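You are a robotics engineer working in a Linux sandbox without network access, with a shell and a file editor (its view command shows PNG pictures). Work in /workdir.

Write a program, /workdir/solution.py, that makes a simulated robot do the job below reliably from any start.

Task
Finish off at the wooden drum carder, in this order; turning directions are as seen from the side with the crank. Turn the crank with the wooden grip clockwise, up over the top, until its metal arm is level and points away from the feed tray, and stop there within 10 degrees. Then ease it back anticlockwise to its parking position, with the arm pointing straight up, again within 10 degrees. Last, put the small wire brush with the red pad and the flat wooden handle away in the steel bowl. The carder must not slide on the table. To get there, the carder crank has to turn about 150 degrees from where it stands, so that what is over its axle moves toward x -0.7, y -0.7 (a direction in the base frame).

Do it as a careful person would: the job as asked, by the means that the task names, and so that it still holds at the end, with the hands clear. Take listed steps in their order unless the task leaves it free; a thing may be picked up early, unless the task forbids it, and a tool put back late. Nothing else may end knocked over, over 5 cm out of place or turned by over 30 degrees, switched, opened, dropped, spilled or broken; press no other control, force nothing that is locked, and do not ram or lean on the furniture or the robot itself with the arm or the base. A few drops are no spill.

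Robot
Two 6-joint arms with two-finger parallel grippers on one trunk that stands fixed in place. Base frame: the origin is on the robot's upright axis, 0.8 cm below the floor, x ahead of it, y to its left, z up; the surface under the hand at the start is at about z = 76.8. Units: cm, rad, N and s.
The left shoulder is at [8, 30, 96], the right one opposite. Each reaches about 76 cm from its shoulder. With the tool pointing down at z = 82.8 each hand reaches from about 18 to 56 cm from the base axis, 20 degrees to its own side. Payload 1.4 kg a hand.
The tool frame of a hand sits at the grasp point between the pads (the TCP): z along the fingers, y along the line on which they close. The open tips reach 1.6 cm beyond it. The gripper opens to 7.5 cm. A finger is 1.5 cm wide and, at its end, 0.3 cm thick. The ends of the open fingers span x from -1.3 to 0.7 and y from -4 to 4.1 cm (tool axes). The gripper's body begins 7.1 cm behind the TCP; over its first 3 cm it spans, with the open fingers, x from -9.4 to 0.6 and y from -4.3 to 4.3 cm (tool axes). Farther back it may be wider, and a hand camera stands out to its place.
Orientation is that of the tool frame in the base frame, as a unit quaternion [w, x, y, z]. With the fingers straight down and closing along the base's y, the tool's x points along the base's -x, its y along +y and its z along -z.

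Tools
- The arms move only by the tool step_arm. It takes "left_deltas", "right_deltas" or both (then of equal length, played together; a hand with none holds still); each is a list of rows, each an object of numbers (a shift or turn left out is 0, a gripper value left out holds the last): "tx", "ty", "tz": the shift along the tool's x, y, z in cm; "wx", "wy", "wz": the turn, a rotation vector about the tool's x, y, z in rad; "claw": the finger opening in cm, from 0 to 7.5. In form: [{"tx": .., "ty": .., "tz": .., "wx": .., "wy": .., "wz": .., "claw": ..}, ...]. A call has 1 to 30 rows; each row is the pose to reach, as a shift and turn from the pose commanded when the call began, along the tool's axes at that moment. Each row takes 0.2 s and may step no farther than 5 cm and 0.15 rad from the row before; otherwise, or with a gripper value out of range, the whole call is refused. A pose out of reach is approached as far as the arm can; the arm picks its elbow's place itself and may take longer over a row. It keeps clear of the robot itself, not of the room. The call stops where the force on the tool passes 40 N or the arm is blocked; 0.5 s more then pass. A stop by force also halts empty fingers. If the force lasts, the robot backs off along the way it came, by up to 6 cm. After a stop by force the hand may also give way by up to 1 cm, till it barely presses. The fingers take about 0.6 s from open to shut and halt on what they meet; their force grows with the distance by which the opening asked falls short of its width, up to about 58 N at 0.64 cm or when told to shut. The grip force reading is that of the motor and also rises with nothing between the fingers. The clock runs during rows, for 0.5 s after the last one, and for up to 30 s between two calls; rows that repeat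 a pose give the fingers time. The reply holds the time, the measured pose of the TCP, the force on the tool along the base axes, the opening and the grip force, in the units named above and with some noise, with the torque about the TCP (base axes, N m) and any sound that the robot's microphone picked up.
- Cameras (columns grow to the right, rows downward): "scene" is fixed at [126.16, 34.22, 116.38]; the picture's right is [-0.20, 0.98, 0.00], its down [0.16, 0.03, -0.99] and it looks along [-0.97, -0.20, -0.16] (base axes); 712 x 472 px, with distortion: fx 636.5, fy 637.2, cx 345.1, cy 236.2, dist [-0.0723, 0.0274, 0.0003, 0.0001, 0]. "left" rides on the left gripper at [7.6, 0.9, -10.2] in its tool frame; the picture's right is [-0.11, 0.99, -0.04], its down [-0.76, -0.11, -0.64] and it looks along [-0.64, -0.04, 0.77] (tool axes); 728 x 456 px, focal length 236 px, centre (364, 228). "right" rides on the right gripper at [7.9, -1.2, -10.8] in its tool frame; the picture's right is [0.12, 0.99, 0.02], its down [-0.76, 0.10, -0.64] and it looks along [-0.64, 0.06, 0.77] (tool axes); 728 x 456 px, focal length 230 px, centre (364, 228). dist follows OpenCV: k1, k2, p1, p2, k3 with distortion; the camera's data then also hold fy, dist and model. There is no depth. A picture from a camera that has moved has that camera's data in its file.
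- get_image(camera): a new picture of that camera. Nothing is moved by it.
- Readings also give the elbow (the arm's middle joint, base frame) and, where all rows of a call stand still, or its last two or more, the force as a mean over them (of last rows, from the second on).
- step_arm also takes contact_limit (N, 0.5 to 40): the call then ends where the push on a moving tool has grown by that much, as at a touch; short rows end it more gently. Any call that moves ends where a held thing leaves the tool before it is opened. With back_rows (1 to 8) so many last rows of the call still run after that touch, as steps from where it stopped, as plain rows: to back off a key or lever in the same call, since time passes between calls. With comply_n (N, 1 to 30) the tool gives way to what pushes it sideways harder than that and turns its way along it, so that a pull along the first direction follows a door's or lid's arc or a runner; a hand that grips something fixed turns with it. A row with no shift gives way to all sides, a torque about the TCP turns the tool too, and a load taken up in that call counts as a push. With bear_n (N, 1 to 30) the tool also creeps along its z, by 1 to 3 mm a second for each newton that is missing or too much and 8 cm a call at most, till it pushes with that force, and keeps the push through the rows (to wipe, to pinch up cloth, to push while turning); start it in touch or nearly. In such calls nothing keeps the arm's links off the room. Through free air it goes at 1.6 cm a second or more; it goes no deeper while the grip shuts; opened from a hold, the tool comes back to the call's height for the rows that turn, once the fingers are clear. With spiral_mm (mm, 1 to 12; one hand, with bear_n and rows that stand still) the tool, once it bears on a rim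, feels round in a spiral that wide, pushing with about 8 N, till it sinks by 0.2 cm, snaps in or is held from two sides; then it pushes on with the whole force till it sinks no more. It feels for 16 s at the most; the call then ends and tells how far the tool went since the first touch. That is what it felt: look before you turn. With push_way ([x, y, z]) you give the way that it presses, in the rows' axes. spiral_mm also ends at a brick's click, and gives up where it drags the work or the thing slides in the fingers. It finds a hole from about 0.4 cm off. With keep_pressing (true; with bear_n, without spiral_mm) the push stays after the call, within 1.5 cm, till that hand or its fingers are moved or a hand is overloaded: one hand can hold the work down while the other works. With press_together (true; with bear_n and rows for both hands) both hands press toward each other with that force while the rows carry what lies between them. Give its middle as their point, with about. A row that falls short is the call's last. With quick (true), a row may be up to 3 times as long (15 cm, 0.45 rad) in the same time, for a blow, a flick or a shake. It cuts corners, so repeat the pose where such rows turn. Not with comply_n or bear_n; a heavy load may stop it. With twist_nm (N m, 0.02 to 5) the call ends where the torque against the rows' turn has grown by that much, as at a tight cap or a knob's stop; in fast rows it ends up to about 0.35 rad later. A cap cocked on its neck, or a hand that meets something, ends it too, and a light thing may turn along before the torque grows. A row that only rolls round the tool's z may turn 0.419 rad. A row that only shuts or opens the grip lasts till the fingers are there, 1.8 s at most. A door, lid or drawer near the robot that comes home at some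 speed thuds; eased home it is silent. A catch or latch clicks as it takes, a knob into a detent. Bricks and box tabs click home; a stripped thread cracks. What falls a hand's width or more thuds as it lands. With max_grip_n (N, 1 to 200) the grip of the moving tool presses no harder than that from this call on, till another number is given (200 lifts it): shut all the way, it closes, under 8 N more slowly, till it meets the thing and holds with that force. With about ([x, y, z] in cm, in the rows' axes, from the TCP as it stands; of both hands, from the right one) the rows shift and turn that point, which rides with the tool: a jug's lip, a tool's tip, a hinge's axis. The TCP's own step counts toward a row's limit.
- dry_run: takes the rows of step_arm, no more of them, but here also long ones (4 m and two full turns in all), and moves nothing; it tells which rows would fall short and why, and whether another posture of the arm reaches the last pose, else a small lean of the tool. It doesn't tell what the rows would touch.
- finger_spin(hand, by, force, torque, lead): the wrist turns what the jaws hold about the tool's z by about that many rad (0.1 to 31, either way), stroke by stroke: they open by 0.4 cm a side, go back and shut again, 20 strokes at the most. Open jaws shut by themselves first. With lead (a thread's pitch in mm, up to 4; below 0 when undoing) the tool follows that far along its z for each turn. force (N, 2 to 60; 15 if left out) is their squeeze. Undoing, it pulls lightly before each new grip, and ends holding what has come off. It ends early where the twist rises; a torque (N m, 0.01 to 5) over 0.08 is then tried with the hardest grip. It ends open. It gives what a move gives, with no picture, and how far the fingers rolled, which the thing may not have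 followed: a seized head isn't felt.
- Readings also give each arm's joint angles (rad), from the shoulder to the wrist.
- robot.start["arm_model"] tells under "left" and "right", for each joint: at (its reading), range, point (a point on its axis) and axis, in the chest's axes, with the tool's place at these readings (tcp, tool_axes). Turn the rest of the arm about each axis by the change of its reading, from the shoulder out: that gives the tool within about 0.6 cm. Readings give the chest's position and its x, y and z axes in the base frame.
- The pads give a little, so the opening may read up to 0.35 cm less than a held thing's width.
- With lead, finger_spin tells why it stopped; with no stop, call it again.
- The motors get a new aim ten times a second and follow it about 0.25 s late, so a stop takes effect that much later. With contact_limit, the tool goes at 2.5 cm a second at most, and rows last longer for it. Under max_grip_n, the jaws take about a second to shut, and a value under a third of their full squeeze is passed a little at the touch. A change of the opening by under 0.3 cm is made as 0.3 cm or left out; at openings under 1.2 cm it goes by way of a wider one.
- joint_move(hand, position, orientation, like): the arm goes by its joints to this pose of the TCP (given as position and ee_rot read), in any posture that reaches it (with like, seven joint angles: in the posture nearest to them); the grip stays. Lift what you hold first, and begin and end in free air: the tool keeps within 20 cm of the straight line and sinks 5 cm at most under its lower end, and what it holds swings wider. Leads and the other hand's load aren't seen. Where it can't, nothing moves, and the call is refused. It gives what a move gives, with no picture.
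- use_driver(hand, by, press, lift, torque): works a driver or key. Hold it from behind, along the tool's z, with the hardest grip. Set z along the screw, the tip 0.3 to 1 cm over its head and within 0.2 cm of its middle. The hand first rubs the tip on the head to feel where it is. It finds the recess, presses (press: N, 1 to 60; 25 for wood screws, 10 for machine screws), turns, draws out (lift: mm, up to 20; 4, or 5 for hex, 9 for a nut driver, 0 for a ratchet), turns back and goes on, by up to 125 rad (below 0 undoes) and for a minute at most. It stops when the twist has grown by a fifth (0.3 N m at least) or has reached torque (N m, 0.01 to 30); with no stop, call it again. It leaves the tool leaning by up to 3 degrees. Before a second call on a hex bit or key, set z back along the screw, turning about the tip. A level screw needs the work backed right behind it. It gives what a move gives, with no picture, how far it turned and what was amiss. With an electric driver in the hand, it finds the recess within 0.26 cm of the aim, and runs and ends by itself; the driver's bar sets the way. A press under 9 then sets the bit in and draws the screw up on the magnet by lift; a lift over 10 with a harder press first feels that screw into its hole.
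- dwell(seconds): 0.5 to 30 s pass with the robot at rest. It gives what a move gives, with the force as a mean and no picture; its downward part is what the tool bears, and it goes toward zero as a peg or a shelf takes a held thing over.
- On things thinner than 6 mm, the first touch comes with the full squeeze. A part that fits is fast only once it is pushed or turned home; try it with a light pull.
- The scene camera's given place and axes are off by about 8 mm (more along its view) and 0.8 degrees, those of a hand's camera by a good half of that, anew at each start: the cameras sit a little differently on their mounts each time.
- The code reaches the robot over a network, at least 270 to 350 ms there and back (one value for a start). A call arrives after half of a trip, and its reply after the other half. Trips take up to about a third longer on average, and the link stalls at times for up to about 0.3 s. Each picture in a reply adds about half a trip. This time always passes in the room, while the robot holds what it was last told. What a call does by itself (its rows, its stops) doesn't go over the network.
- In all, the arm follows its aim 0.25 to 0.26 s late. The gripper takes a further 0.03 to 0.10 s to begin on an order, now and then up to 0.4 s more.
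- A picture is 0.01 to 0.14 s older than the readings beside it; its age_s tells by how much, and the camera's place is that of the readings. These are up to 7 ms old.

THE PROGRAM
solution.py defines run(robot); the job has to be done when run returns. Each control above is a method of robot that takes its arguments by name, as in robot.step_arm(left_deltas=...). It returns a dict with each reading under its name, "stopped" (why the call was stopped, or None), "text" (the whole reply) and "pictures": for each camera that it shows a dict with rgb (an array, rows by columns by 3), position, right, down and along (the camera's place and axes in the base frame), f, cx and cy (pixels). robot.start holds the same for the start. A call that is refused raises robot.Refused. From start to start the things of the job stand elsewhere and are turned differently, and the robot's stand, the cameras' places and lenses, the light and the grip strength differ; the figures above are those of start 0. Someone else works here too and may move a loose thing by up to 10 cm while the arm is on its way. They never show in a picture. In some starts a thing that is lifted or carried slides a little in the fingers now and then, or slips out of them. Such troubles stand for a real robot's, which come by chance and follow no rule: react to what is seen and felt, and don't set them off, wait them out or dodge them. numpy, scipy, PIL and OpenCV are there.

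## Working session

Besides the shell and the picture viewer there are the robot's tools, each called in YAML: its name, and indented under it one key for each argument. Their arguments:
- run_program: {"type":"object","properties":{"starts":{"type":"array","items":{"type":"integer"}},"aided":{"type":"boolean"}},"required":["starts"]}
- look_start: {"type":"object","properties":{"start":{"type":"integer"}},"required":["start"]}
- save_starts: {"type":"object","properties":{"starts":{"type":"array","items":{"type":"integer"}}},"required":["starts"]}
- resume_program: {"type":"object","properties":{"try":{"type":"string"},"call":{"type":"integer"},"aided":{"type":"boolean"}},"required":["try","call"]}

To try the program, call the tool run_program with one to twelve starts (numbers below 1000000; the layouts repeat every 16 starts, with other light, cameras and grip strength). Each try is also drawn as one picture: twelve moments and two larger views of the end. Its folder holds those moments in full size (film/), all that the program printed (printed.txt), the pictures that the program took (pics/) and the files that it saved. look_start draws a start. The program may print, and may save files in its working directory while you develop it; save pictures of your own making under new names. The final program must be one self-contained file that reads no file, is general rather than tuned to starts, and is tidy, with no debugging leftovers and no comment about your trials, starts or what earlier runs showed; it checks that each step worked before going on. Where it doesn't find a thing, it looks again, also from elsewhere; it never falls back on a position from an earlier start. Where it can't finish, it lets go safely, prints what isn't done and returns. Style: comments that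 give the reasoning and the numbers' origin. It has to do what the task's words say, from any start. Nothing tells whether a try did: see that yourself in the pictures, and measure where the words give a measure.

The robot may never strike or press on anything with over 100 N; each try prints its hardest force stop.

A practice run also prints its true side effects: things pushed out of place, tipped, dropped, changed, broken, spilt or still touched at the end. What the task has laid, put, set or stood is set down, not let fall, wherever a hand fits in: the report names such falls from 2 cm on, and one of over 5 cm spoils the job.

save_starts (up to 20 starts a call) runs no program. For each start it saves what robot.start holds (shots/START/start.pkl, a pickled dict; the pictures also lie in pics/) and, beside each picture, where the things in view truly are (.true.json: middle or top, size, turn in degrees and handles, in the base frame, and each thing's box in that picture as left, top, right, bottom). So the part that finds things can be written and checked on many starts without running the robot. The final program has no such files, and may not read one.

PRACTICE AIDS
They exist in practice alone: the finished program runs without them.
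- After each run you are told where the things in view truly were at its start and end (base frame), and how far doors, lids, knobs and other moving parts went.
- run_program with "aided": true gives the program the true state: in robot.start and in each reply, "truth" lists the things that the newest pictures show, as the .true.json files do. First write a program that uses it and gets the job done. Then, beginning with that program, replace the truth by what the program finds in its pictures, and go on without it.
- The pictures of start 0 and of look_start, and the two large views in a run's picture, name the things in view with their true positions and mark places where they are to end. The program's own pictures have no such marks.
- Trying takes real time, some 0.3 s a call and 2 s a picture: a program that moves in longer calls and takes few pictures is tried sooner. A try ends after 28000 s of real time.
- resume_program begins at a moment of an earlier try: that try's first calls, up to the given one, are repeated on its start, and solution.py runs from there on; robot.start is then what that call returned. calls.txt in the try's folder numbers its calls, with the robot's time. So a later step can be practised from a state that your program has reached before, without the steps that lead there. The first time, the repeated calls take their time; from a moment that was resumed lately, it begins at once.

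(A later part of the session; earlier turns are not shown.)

View /workdir/v/sheet0.png

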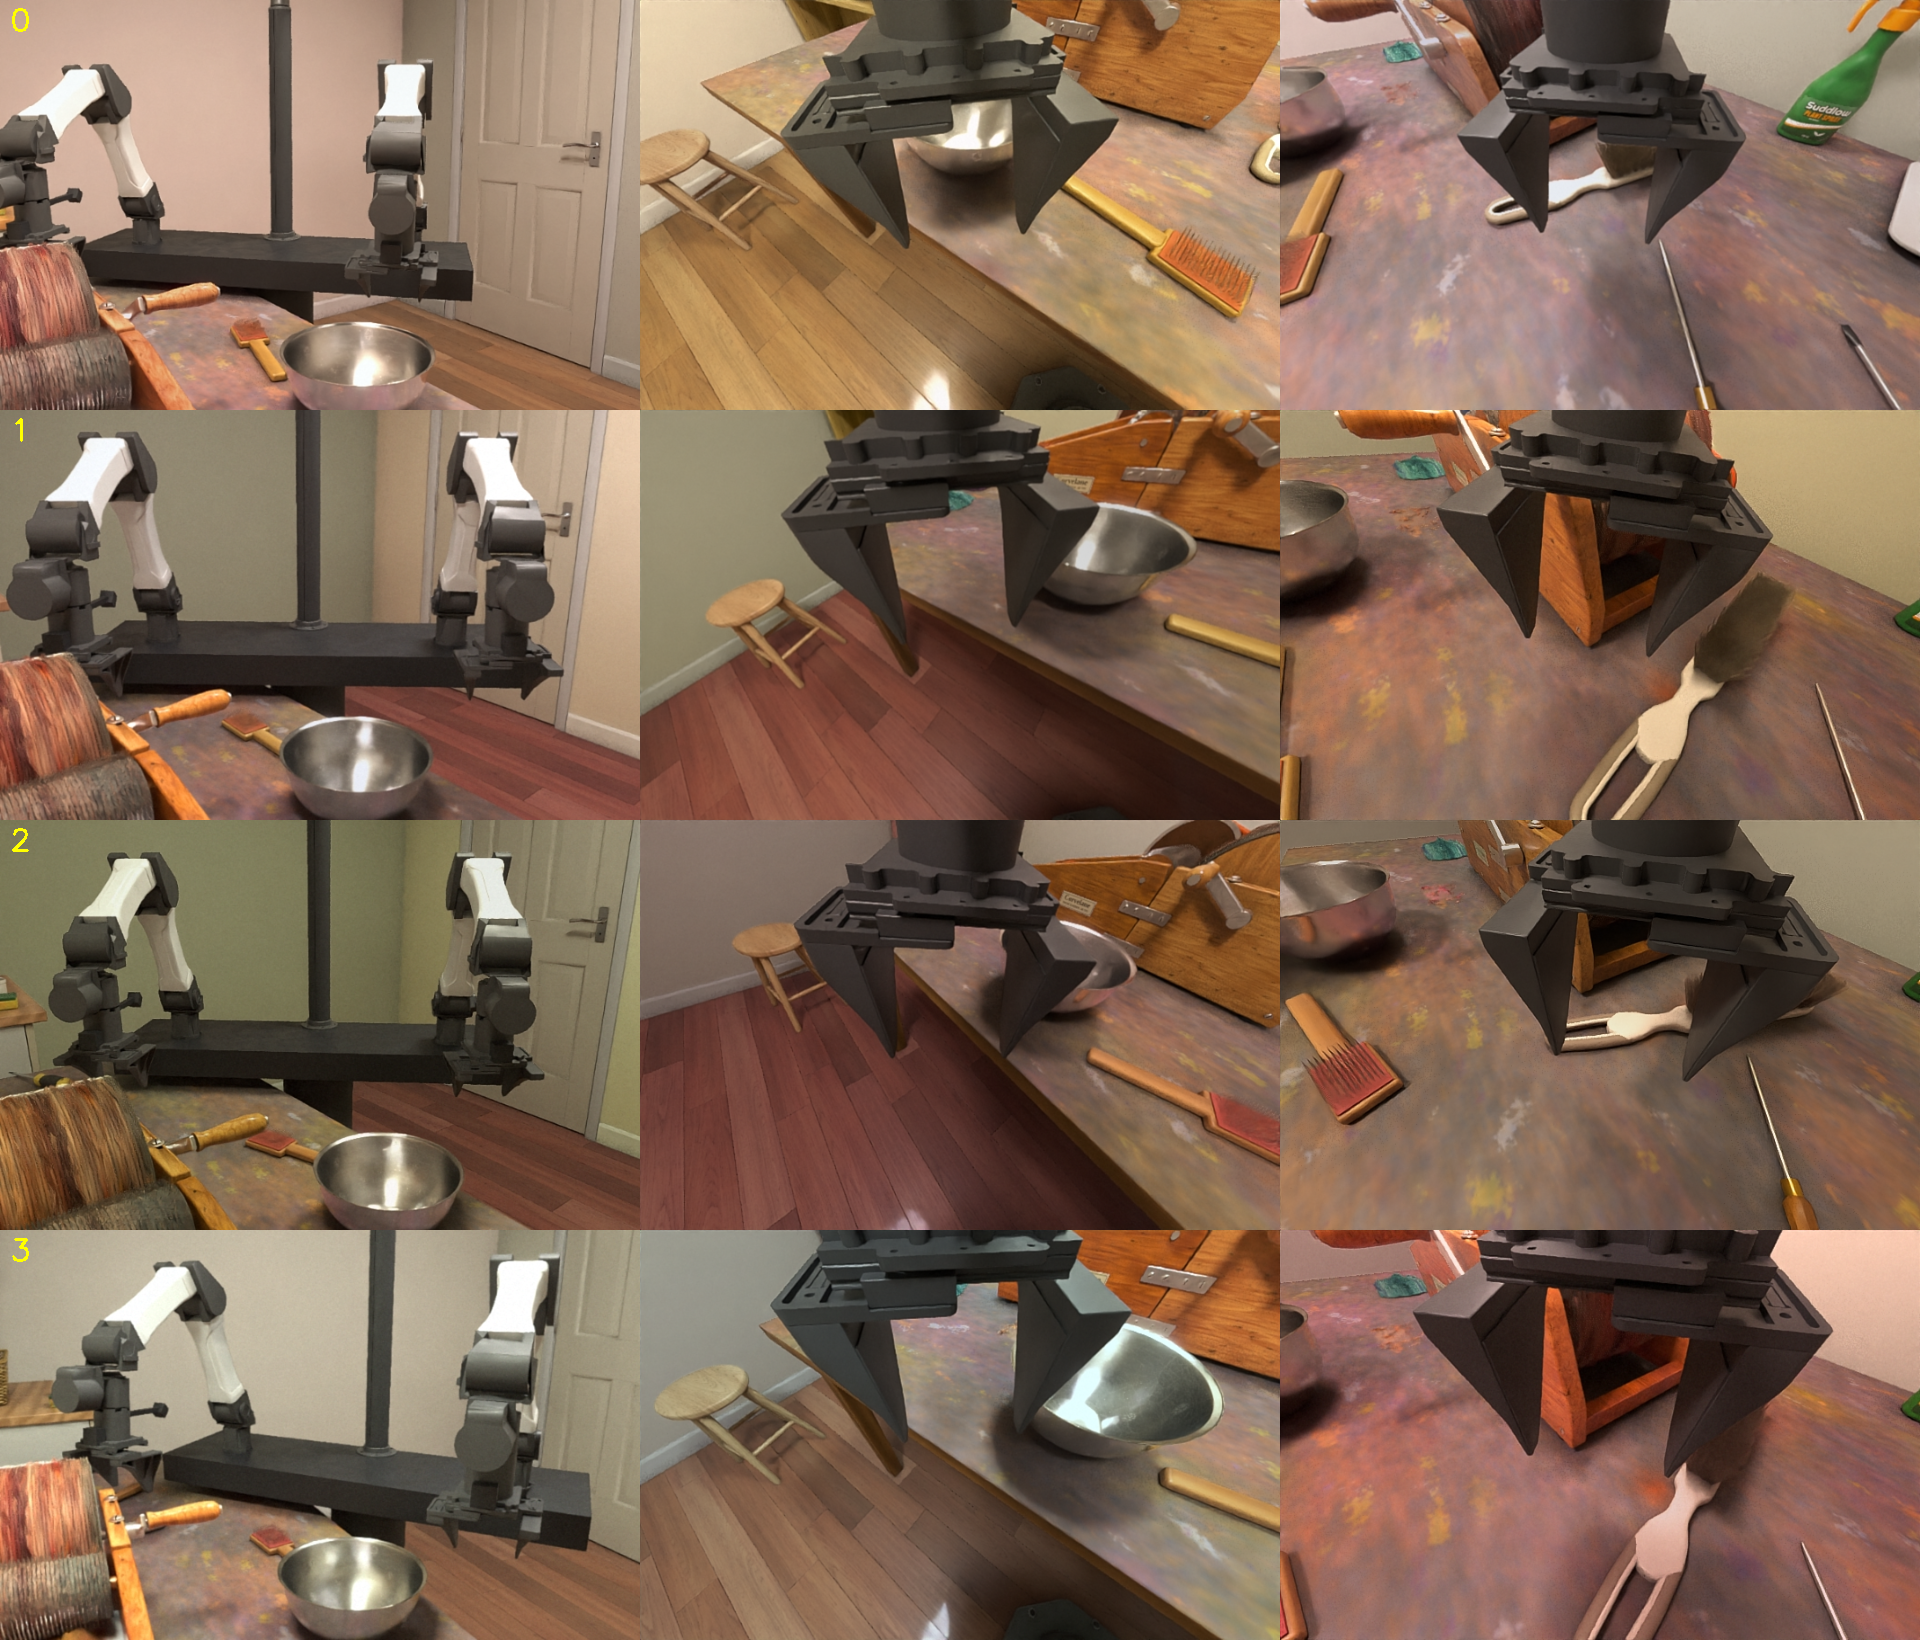

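View /workdir/v/sheet1.png

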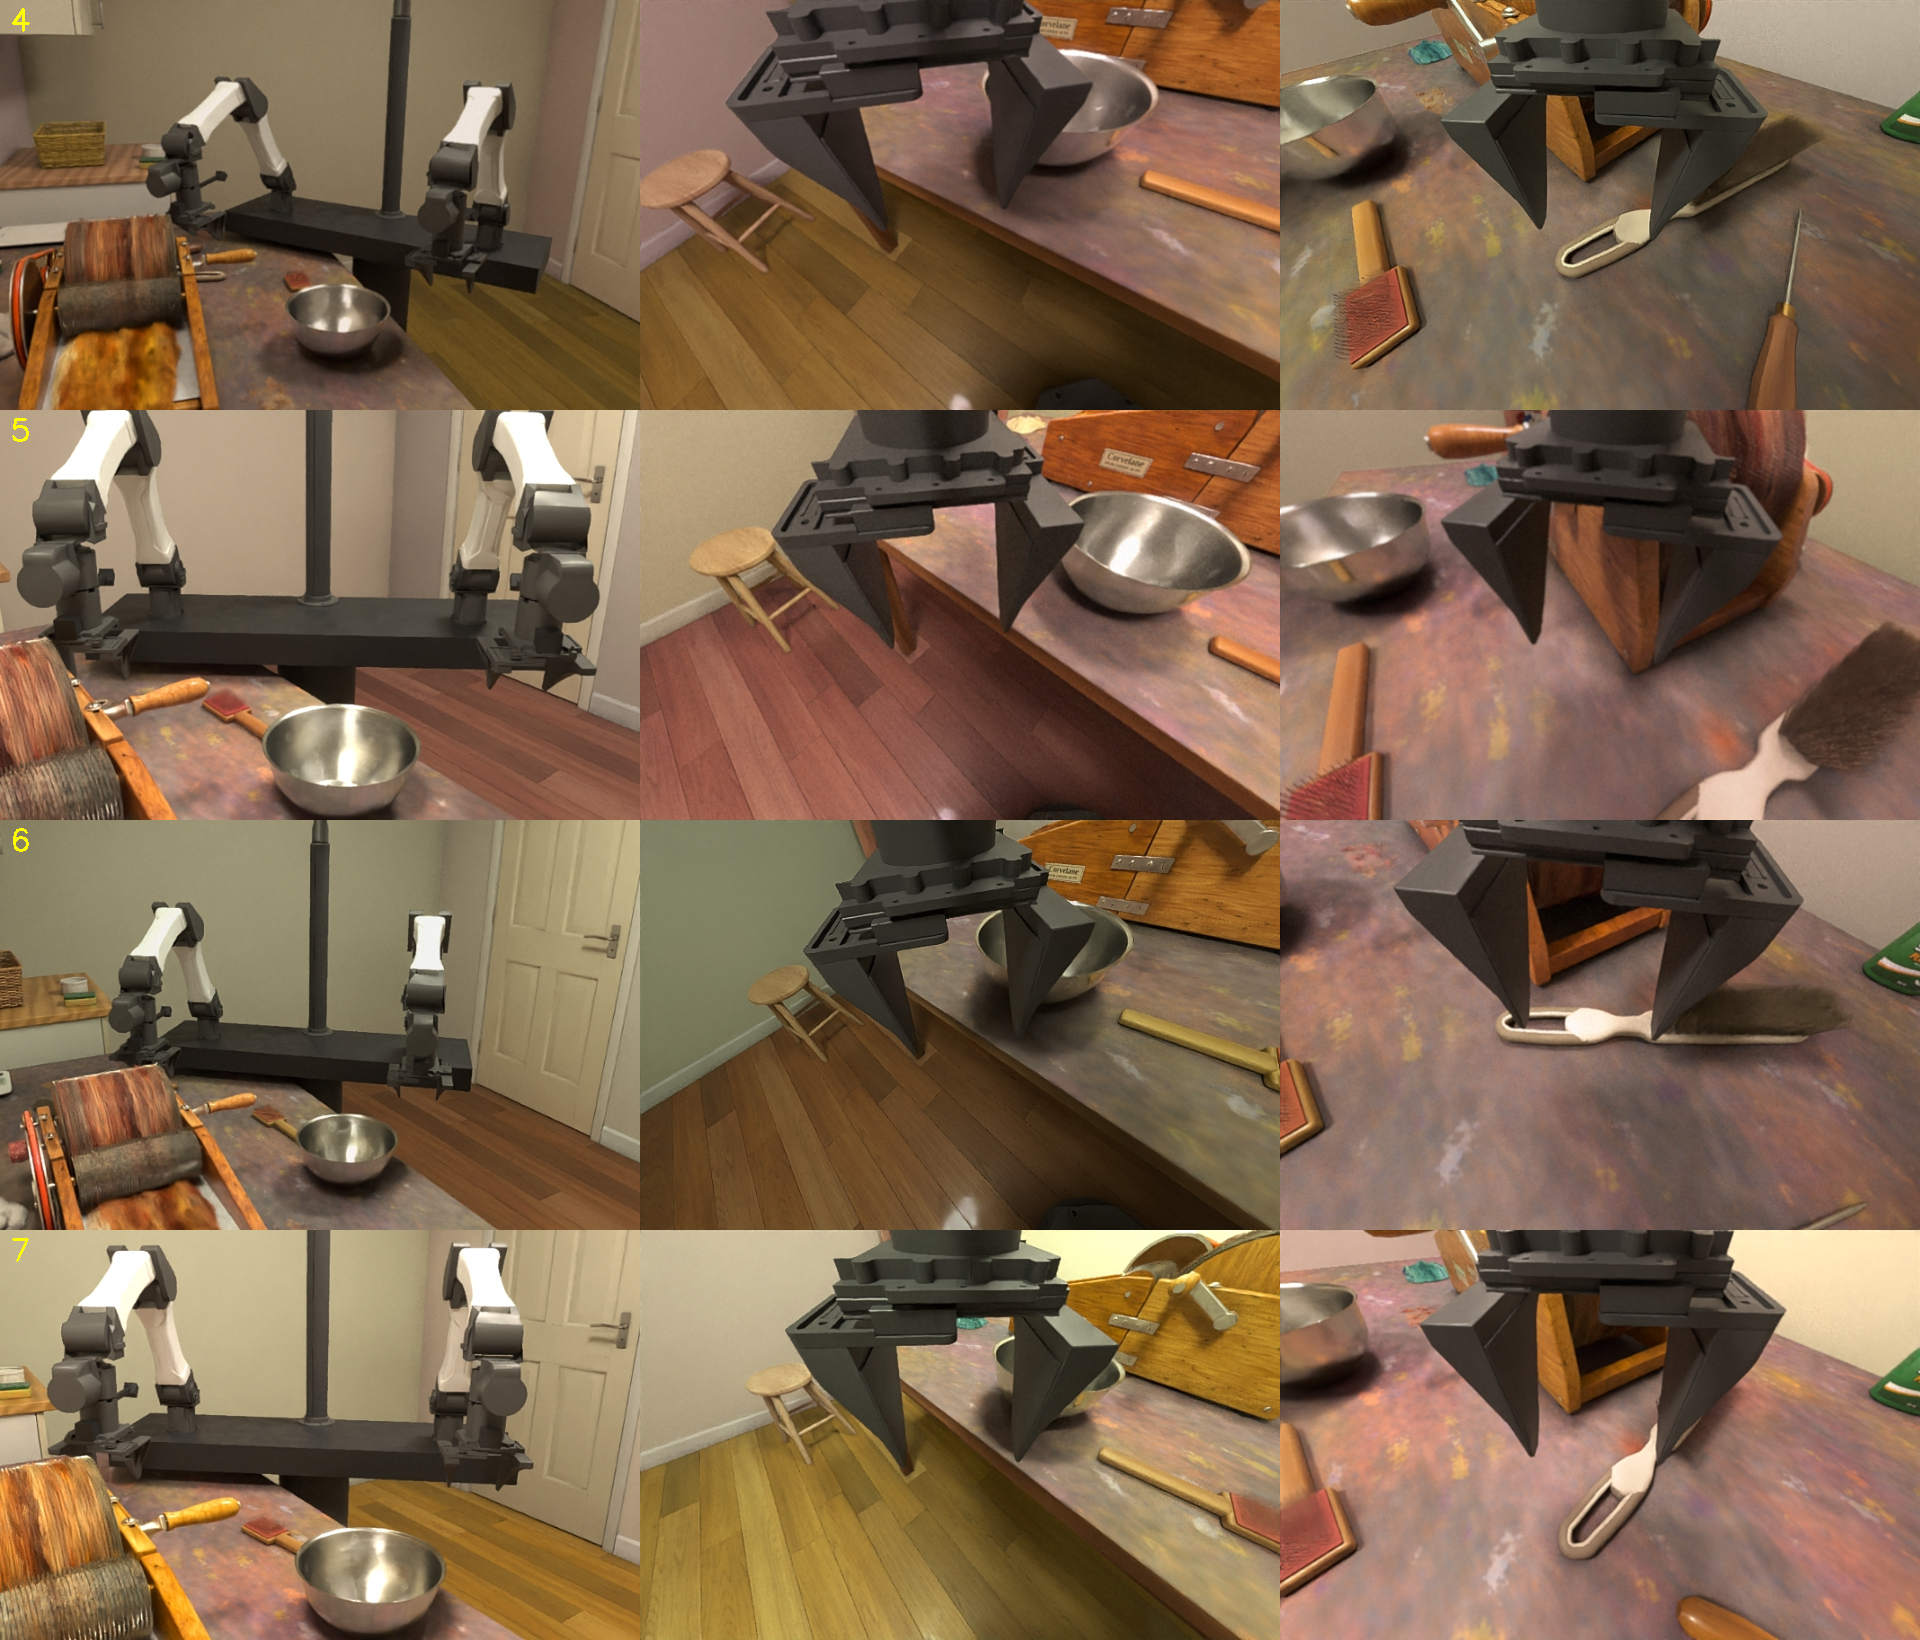

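View /workdir/v/sheet3.png

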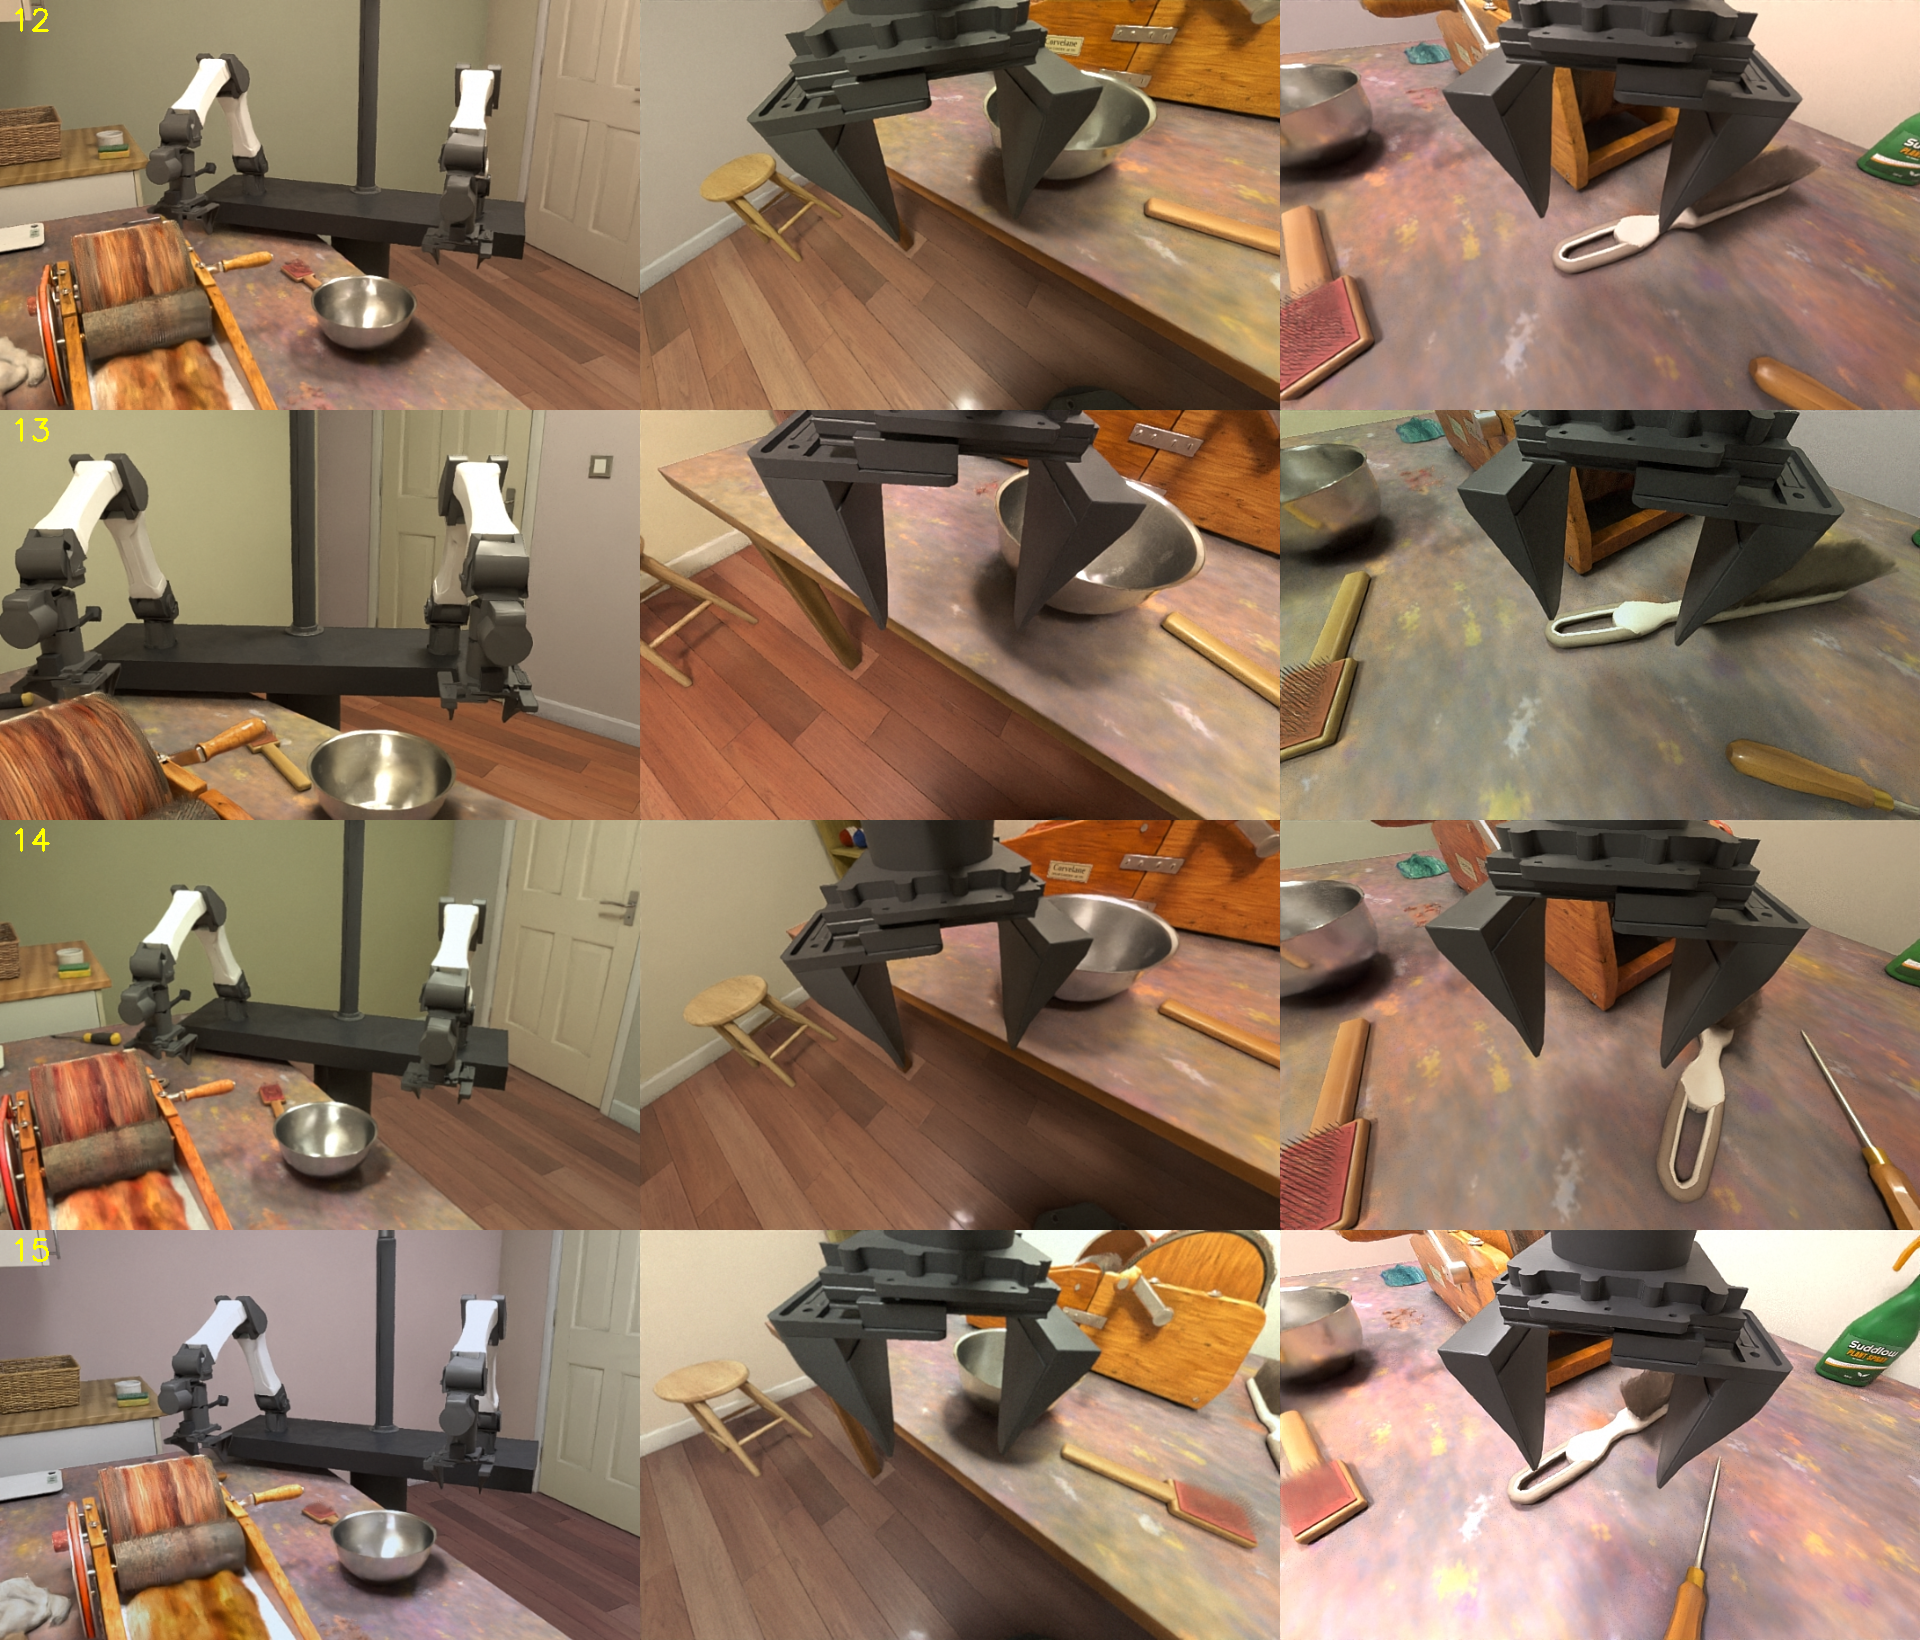

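```bash
cd /workdir; cat > kin.py <<'E'
import numpy as np
from scipy.spatial.transform import Rotation as Rot
UP=np.array([0,0,1.])
def unit(v):
    v=np.asarray(v,float);return v/np.linalg.norm(v)
def rotvec(v):
    return Rot.from_rotvec(v).as_matrix()
def heading(a): return np.array([np.cos(a),np.sin(a),0.])
def aim(yaw,pitch,roll=0.):
    "tool z toward yaw, pitch below level; roll 0: y level, camera beneath"
    z=np.cos(pitch)*heading(yaw)-np.sin(pitch)*UP
    y=heading(yaw+np.pi/2)
    return np.column_stack([np.cross(y,z),y,z])@rotvec([0,0,roll])
class Kin:
    def __init__(s,start,side):
        m=start['arm_model'][side]
        c=np.array(start['chest position']);A=np.array(start['chest axes']).T
        s.use=[i for i,a in enumerate(m['axis']) if any(a)]
        s.q0=np.array(m['at'])[s.use];s.rng=np.array(m['range'])[s.use]
        s.pt=(np.array(m['point'])@A.T+c)[s.use];s.ax=(np.array(m['axis'])@A.T)[s.use]
        s.tcp=A@m['tcp']+c;s.R=A@np.array(m['tool_axes']).T
    def fk(s,q):
        R=np.eye(3);t=np.zeros(3);P=[];X=[]
        Rs=rotvec(s.ax*(q-s.q0)[:,None])
        for p,a,r in zip(s.pt,s.ax,Rs):
            P.append(R@p+t);X.append(R@a)
            t=t+R@(p-r@p);R=R@r
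        return R@s.tcp+t,R@s.R,np.array(P),np.array(X)
    def ik(s,p,R,q=None,margin=0.03):
        q=s.q0.copy() if q is None else np.array(q,float)
        for _ in range(60):
            pp,RR,P,X=s.fk(q)
            e=np.r_[p-pp,20*Rot.from_matrix(R@RR.T).as_rotvec()]
            if np.linalg.norm(e)<.05: return q
            J=np.vstack([np.cross(X,pp-P).T,20*X.T])
            d=np.linalg.solve(J.T@J+np.eye(6)*.5,J.T@e)
            q=np.clip(q+d*min(1,.4/np.abs(d).max()),s.rng[:,0]+margin,s.rng[:,1]-margin)
        return None
E
cat > tr.py <<'E'
import json,pickle,numpy as np
def load(s):
    T={}
    for c in ('scene','left','right'):
        for t in json.load(open(f'/workdir/shots/{s}/pics/000_{c}.true.json'))['things']:
            T[t['name']]=t
    return pickle.load(open(f'/workdir/shots/{s}/start.pkl','rb')),T
def carder(T):
    c=T['carder crank'];p=np.array(c['pivot'],float)
    a=np.array(c['axis'],float);a/=np.linalg.norm(a)
    return p,np.arctan2(a[1],a[0])
E
cat > t1.py <<'E'
from kin import *;from tr import *
for s in range(16):
    d,T=load(s);p,yaw=carder(T)
    out=-heading(yaw);tray=heading(yaw+np.pi/2)
    F=np.array([tray,out,UP])
    print(s,round(np.degrees(yaw),1),'grip',(F@(T['wooden crank grip']['centre']-p)).round(2),'brush',(F@(T['wire flick brush']['centre']-p)).round(1),'bowl',(F@(T['steel mixing bowl']['centre']-p)).round(1),end=' ')
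    K=Kin(d,'left')
    for pit in (20,30,40,50,60,70):
        ok=[]
        for th in (60,0,-90):
            g=p+6*out+8.45*(np.sin(np.radians(th))*tray+np.cos(np.radians(th))*UP)
            q=K.ik(g,aim(yaw,np.radians(pit)))
            ok.append(-1 if q is None else q[2])
        print(pit,round(min(ok),2),end=' | ')
    print()
E
python3 t1.py
```

```text
0 -43.0 grip [7.28 5.69 4.2 ] brush [ -7.7  24.3 -12.2] bowl [16.2 24.6 -8.8] 20 1.35 | 30 1.09 | 40 0.62 | 50 -1 | 60 -1 | 70 -1 | 
1 -48.7 grip [7.36 5.64 4.2 ] brush [ -7.   24.8 -12.2] bowl [15.5 23.2 -8.8] 20 1.39 | 30 1.11 | 40 0.62 | 50 -1 | 60 -1 | 70 -1 | 
2 -48.2 grip [7.4  5.73 4.3 ] brush [ -7.8  26.  -12.1] bowl [14.2 24.1 -8.8] 20 0.86 | 30 -1 | 40 -1 | 50 -1 | 60 -1 | 70 -1 | 
3 -40.5 grip [7.39 5.66 4.2 ] brush [ -6.6  25.3 -12.2] bowl [15.4 24.9 -8.8] 20 1.55 | 30 1.3 | 40 0.94 | 50 -1 | 60 -1 | 70 -1 | 
4 -44.6 grip [7.39 5.75 4.2 ] brush [ -7.3  24.1 -12.2] bowl [16.3 23.5 -8.8] 20 1.3 | 30 1.0 | 40 -1 | 50 -1 | 60 -1 | 70 -1 | 
5 -50.7 grip [7.32 5.64 4.2 ] brush [ -8.2  24.2 -12.2] bowl [15.4 23.6 -8.8] 20 1.26 | 30 0.93 | 40 -1 | 50 -1 | 60 -1 | 70 -1 | 
6 -48.7 grip [7.36 5.64 4.2 ] brush [ -7.8  23.9 -12.2] bowl [15.5 25.2 -8.8] 20 1.3 | 30 1.02 | 40 0.43 | 50 -1 | 60 -1 | 70 -1 | 
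7 -50.7 grip [7.32 5.64 4.2 ] brush [ -7.8  26.4 -12.2] bowl [15.5 24.4 -8.8] 20 0.91 | 30 -1 | 40 -1 | 50 -1 | 60 -1 | 70 -1 | 
8 -50.7 grip [7.39 5.71 4.3 ] brush [ -8.3  24.8 -12.1] bowl [14.5 25.5 -8.8] 20 0.78 | 30 -1 | 40 -1 | 50 -1 | 60 -1 | 70 -1 | 
9 -41.3 grip [7.38 5.69 4.2 ] brush [ -7.5  24.  -12.2] bowl [15.2 23.5 -8.8] 20 1.39 | 30 1.12 | 40 0.62 | 50 -1 | 60 -1 | 70 -1 | 
10 -40.5 grip [7.33 5.74 4.2 ] brush [ -7.7  24.4 -12.2] bowl [15.  23.4 -8.9] 20 1.41 | 30 1.14 | 40 0.66 | 50 -1 | 60 -1 | 70 -1 | 
11 -38.9 grip [7.36 5.69 4.3 ] brush [ -7.9  23.8 -12.1] bowl [15.1 24.6 -8.8] 20 1.62 | 30 1.41 | 40 1.11 | 50 0.62 | 60 -1 | 70 -1 | 
12 -46.2 grip [7.31 5.6  4.3 ] brush [ -8.5  25.4 -12.1] bowl [15.9 24.4 -8.8] 20 1.28 | 30 0.99 | 40 -1 | 50 -1 | 60 -1 | 70 -1 | 
13 -38.5 grip [7.34 5.71 4.2 ] brush [ -7.   24.6 -12.2] bowl [15.6 22.8 -8.8] 20 1.5 | 30 1.24 | 40 0.85 | 50 -1 | 60 -1 | 70 -1 | 
14 -44.6 grip [7.32 5.68 4.3 ] brush [ -7.3  25.1 -12.1] bowl [16.3 24.2 -8.8] 20 1.15 | 30 0.75 | 40 -1 | 50 -1 | 60 -1 | 70 -1 | 
15 -42.2 grip [7.29 5.66 4.2 ] brush [ -8.3  24.4 -12.2] bowl [14.5 22.7 -8.9] 20 1.24 | 30 0.94 | 40 -1 | 50 -1 | 60 -1 | 70 -1 | 
```

```bash
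cd /workdir; cat > mot.py <<'E'
import pickle,time
class Arm:
    def __init__(s,robot,side):
        s.robot=robot;s.side=side;s.kin=Kin(robot.start,side) if 'arm_model' in robot.start else None;s.note(robot.start)
        s.cp,s.cR=s.p.copy(),s.R.copy()
    def note(s,r):
        s.last=r;s.p=np.array(r[s.side+'_position']);s.R=Rot.from_quat(r[s.side+'_ee_rot'],scalar_first=True).as_matrix()
        return r
    def rows(s,poses,claw=None):
        rows=[]
        for p,R in poses:
            t=s.cR.T@(p-s.cp);w=Rot.from_matrix(s.cR.T@R).as_rotvec()
            row=dict(zip(('tx','ty','tz','wx','wy','wz'),map(float,np.r_[t,w])))
            if claw is not None: row['claw']=claw
            rows.append(row)
        return rows
    def follow(s,poses,claw=None,**kw):
        for i in range(0,len(poses),30):
            part=poses[i:i+30]
            r=s.note(s.robot.step_arm(**{s.side+'_deltas':s.rows(part,claw)},**kw))
            s.cp,s.cR=part[-1]
            if r['stopped']:
                print('STOP',r['stopped']);s.cp,s.cR=s.p.copy(),s.R.copy();break
        return r
    def goto(s,p,R=None,claw=None,step=3.,**kw):
        R=s.cR if R is None else R;p=np.array(p,float)
        w=Rot.from_matrix(s.cR.T@R).as_rotvec()
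        n=int(max(1,np.ceil(np.linalg.norm(p-s.cp)/step),np.ceil(np.linalg.norm(w)/.12)))
        return s.follow([(s.cp+(p-s.cp)*k/n,s.cR@rotvec(w*k/n)) for k in range(1,n+1)],claw,**kw)
    def show(s,tag=''):
        r=s.last;d=s.side
        print(tag,'t',r['time_s'],'p',s.p,'err',(s.p-s.cp).round(2),np.degrees(Rot.from_matrix(s.R@s.cR.T).as_rotvec()).round(1),'F',r[d+'_ft_force'],'w',r[d+'_grip_width'],r[d+'_gripper_force'])
def things(r):
    return {t['name']:t for t in (r['truth']['things'] if isinstance(r['truth'],dict) else r['truth'])}
E
cat > ex1.py <<'E'
def run(robot):
    np.set_printoptions(suppress=True,linewidth=200)
    T=things(robot.start);c=T['carder crank'];piv=np.array(c['pivot']);yaw=np.arctan2(c['axis'][1],c['axis'][0])
    out=-heading(yaw);tray=heading(yaw+np.pi/2)
    L=Arm(robot,'left');Rr=Arm(robot,'right');log=[('start',robot.start)]
    def pic(tag,cam='left'):
        r=robot.get_image(camera=cam);log.append((tag,r));return r
    r=L.goto(L.p+[0,0,14]);L.show();print(r['text']);print(list(r.keys()),list(r['pictures']))
    r=pic('up');print(r['text'],list(r.keys()))
    for i,(o,t,z,pit,dy) in enumerate([(28,0,14,35,0),(22,5,8,30,0),(18,0,6,30,0),(18,15,10,30,-30),(22,-10,10,30,25),(14,7.3,7.5,22,0)]):
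        L.goto(piv+o*out+t*tray+z*UP,aim(yaw+np.radians(dy),np.radians(pit)));L.show(f'v{i}');pic(f'v{i}')
    R=aim(yaw,np.radians(22))
    def g(th): return piv+6.5*out+8.47*(np.sin(np.radians(th))*tray+np.cos(np.radians(th))*UP)
    L.goto(g(60),R,step=1.5);L.show('at')
    off=L.cp-L.p
    L.goto(g(60)+off,R);L.show('at');pic('at');pic('at','scene')
    L.goto(L.cp,R,claw=0.);L.show('shut');r=pic('shut');print(things(r).get('carder crank'))
    th=60
    for to in (45,30,15,0,-15,-30,-45,-60,-75,-90,-75,-60,-45,-30,-15,0):
        r=L.follow([(g(a)+off,R) for a in np.linspace(th,to,6)[1:]]);th=to;L.show(f'th{to}')
        v=L.p-piv;print('   read angle',np.degrees(np.arctan2(v@tray,v[2])).round(1),np.hypot(v@tray,v[2]).round(2),(v@out).round(2),things(r).get('carder crank'))
        if to in(-90,0):
            r=pic(f'th{to}');print(things(r).get('carder crank'));pic(f'th{to}','scene')
    L.goto(L.cp,R,claw=7.5);L.show('open')
    L.goto(L.cp-12*R[:,2]);r=pic('back');print(things(r).get('carder crank'))
    pickle.dump(log,open('log.pkl','wb'))
E
cat kin.py mot.py ex1.py > solution.py
```

```text
(no output)
```

run_program:
  starts: [4]
  aided: true

```text
start 4: the program ran to its end; ended at 59 s after 45 calls; force stops 0; side effects: none; picture: runs/002_start4/film.png
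truly, at the start (base frame, cm): carder crank middle [62.2, -13.4, 91.6], turned to -100.0 degrees (shut 0.0, open 360.0); wire flick brush middle [38.3, -3.3, 78.1], turned -134.0 degrees; steel mixing bowl middle [55.3, 13.1, 81.5], turned -141.0 degrees; doffer pin middle [38.5, -48.8, 77.7], turned -31.0 degrees; white packing brush middle [49.0, -40.8, 79.5], turned -58.0 degrees; carding drum middle [70.8, -24.7, 90.3], turned to -100.0 degrees (shut 0.0, open 360.0); wooden crank grip middle [61.7, -5.7, 94.5], turned to -0.0 degrees (shut 0.0, open 360.0); idler pulley middle [74.1, -41.2, 90.3], turned to 95.9 degrees (shut 0.0, open 360.0); drum carder middle [81.1, -15.4, 88.5], turned -134.0 degrees
truly, at the end (base frame, cm): carder crank middle [59.9, -15.7, 92.6], turned to -16.0 degrees (shut 0.0, open 360.0); wire flick brush middle [38.3, -3.3, 78.1], turned -134.0 degrees; steel mixing bowl middle [55.3, 13.1, 81.5], turned -141.0 degrees; wooden crank grip middle [54.2, -13.5, 98.0], turned to -85.7 degrees (shut 0.0, open 360.0); doffer pin middle [38.5, -48.8, 77.7], turned -31.0 degrees; white packing brush middle [49.0, -40.8, 79.5], turned -58.0 degrees; carding drum middle [70.7, -24.8, 90.4], turned to -16.0 degrees (shut 0.0, open 360.0); idler pulley middle [74.1, -41.2, 90.3], turned to 15.3 degrees (shut 0.0, open 360.0); drum carder middle [81.1, -15.4, 88.5], turned -134.0 degrees; small carding roller middle [84.5, -16.6, 91.3], turned to 4.3 degrees (shut 0.0, open 360.0)
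truly, parts that move: carder crank turns from 0 (shut) to 360 (open) degrees: -100 at the start, -100 to 39.9 on the way, -16 at the end; carding drum turns from 0 (shut) to 360 (open) degrees: -100 at the start, -100 to 39.9 on the way, -16 at the end; wooden crank grip turns from 0 (shut) to 360 (open) degrees: -0 at the start, -138.3 to 0.1 on the way, -85.7 at the end; idler pulley turns from 0 (shut) to 360 (open) degrees: 95.9 at the start, -38.3 to 95.9 on the way, 15.3 at the end; small carding roller turns from 0 (shut) to 360 (open) degrees: 26.8 at the start, -10.7 to 26.8 on the way, 4.3 at the end
] w 2.62 56.3
   read angle -85.8 7.76 6.44 {'name': 'carder crank', 'centre': [58.9, -16.8, 90.7], 'handles': [[50.8, -17.1, 91.8]], 'moves': 'turns', 'axis': [0.71, -0.7, 0.0], 'pivot': [60.6, -15.0, 90.3], 'now': 39.9, 'shut_open': [0.0, 360.0]}
th-60 t 47.0 p [ 50.78 -15.73  91.61] err [ 0.06  0.03 -4.02] [ 1.7  0.2 -0.2] F [3.2, -2.6, -4.5] w 2.58 55.8
   read angle -80.0 7.53 6.48 {'name': 'carder crank', 'centre': [58.9, -16.8, 90.9], 'handles': [[51.0, -17.0, 92.5]], 'moves': 'turns', 'axis': [0.71, -0.7, 0.0], 'pivot': [60.6, -15.0, 90.3], 'now': 35.1, 'shut_open': [0.0, 360.0]}
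th-45 t 48.8 p [ 51.4  -15.05  93.24] err [-0.27 -0.25 -4.14] [ 1.5  0.9 -0.4] F [-0.9, 1.1, -4.0] w 2.58 56.2
   read angle -65.6 7.13 6.52 {'name': 'carder crank', 'centre': [59.0, -16.6, 91.4], 'handles': [[51.4, -16.5, 94.1]], 'moves': 'turns', 'axis': [0.71, -0.7, 0.0], 'pivot': [60.6, -15.0, 90.3], 'now': 23.2, 'shut_open': [0.0, 360.0]}
th-30 t 50.6 p [ 52.09 -14.3   94.74] err [-0.81 -0.74 -3.99] [ 1.   1.5 -0.8] F [1.8, -4.4, -5.2] w 2.58 56.2
   read angle -51.0 7.05 6.55 {'name': 'carder crank', 'centre': [59.2, -16.4, 91.9], 'handles': [[52.0, -15.9, 95.6]], 'moves': 'turns', 'axis': [0.71, -0.7, 0.0], 'pivot': [60.6, -15.0, 90.3], 'now': 11.5, 'shut_open': [0.0, 360.0]}
th-15 t 52.4 p [ 52.97 -13.39  95.93] err [-1.36 -1.29 -3.65] [ 0.3  2.3 -1.6] F [-0.3, -3.2, -1.8] w 2.58 55.8
   read angle -36.8 7.03 6.56 {'name': 'carder crank', 'centre': [59.5, -16.2, 92.3], 'handles': [[52.9, -15.0, 96.8]], 'moves': 'turns', 'axis': [0.71, -0.7, 0.0], 'pivot': [60.6, -15.0, 90.3], 'now': -0.1, 'shut_open': [0.0, 360.0]}
th0 t 54.2 p [ 54.31 -12.02  97.04] err [-1.56 -1.48 -2.82] [-0.7  2.4 -2. ] F [-2.5, -2.2, 0.3] w 2.58 55.6
   read angle -18.8 7.12 6.57 {'name': 'carder crank', 'centre': [59.9, -15.8, 92.6], 'handles': [[54.2, -13.7, 98.0]], 'moves': 'turns', 'axis': [0.71, -0.7, 0.0], 'pivot': [60.6, -15.0, 90.3], 'now': -15.1, 'shut_open': [0.0, 360.0]}
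{'name': 'carder crank', 'centre': [59.9, -15.7, 92.6], 'handles': [[54.2, -13.6, 98.0]], 'moves': 'turns', 'axis': [0.71, -0.7, 0.0], 'pivot': [60.6, -15.0, 90.3], 'now': -15.6, 'shut_open': [0.0, 360.0]}
open t 56.4 p [ 55.73 -10.61  97.38] err [-0.14 -0.07 -2.48] [ 0.   0.9 -0.1] F [0.4, -0.6, -1.3] w 7.48 0.0
{'name': 'carder crank', 'centre': [59.9, -15.7, 92.6], 'handles': [[54.3, -13.6, 98.0]], 'moves': 'turns', 'axis': [0.71, -0.7, 0.0], 'pivot': [60.6, -15.0, 90.3], 'now': -16.0, 'shut_open': [0.0, 360.0]}
```

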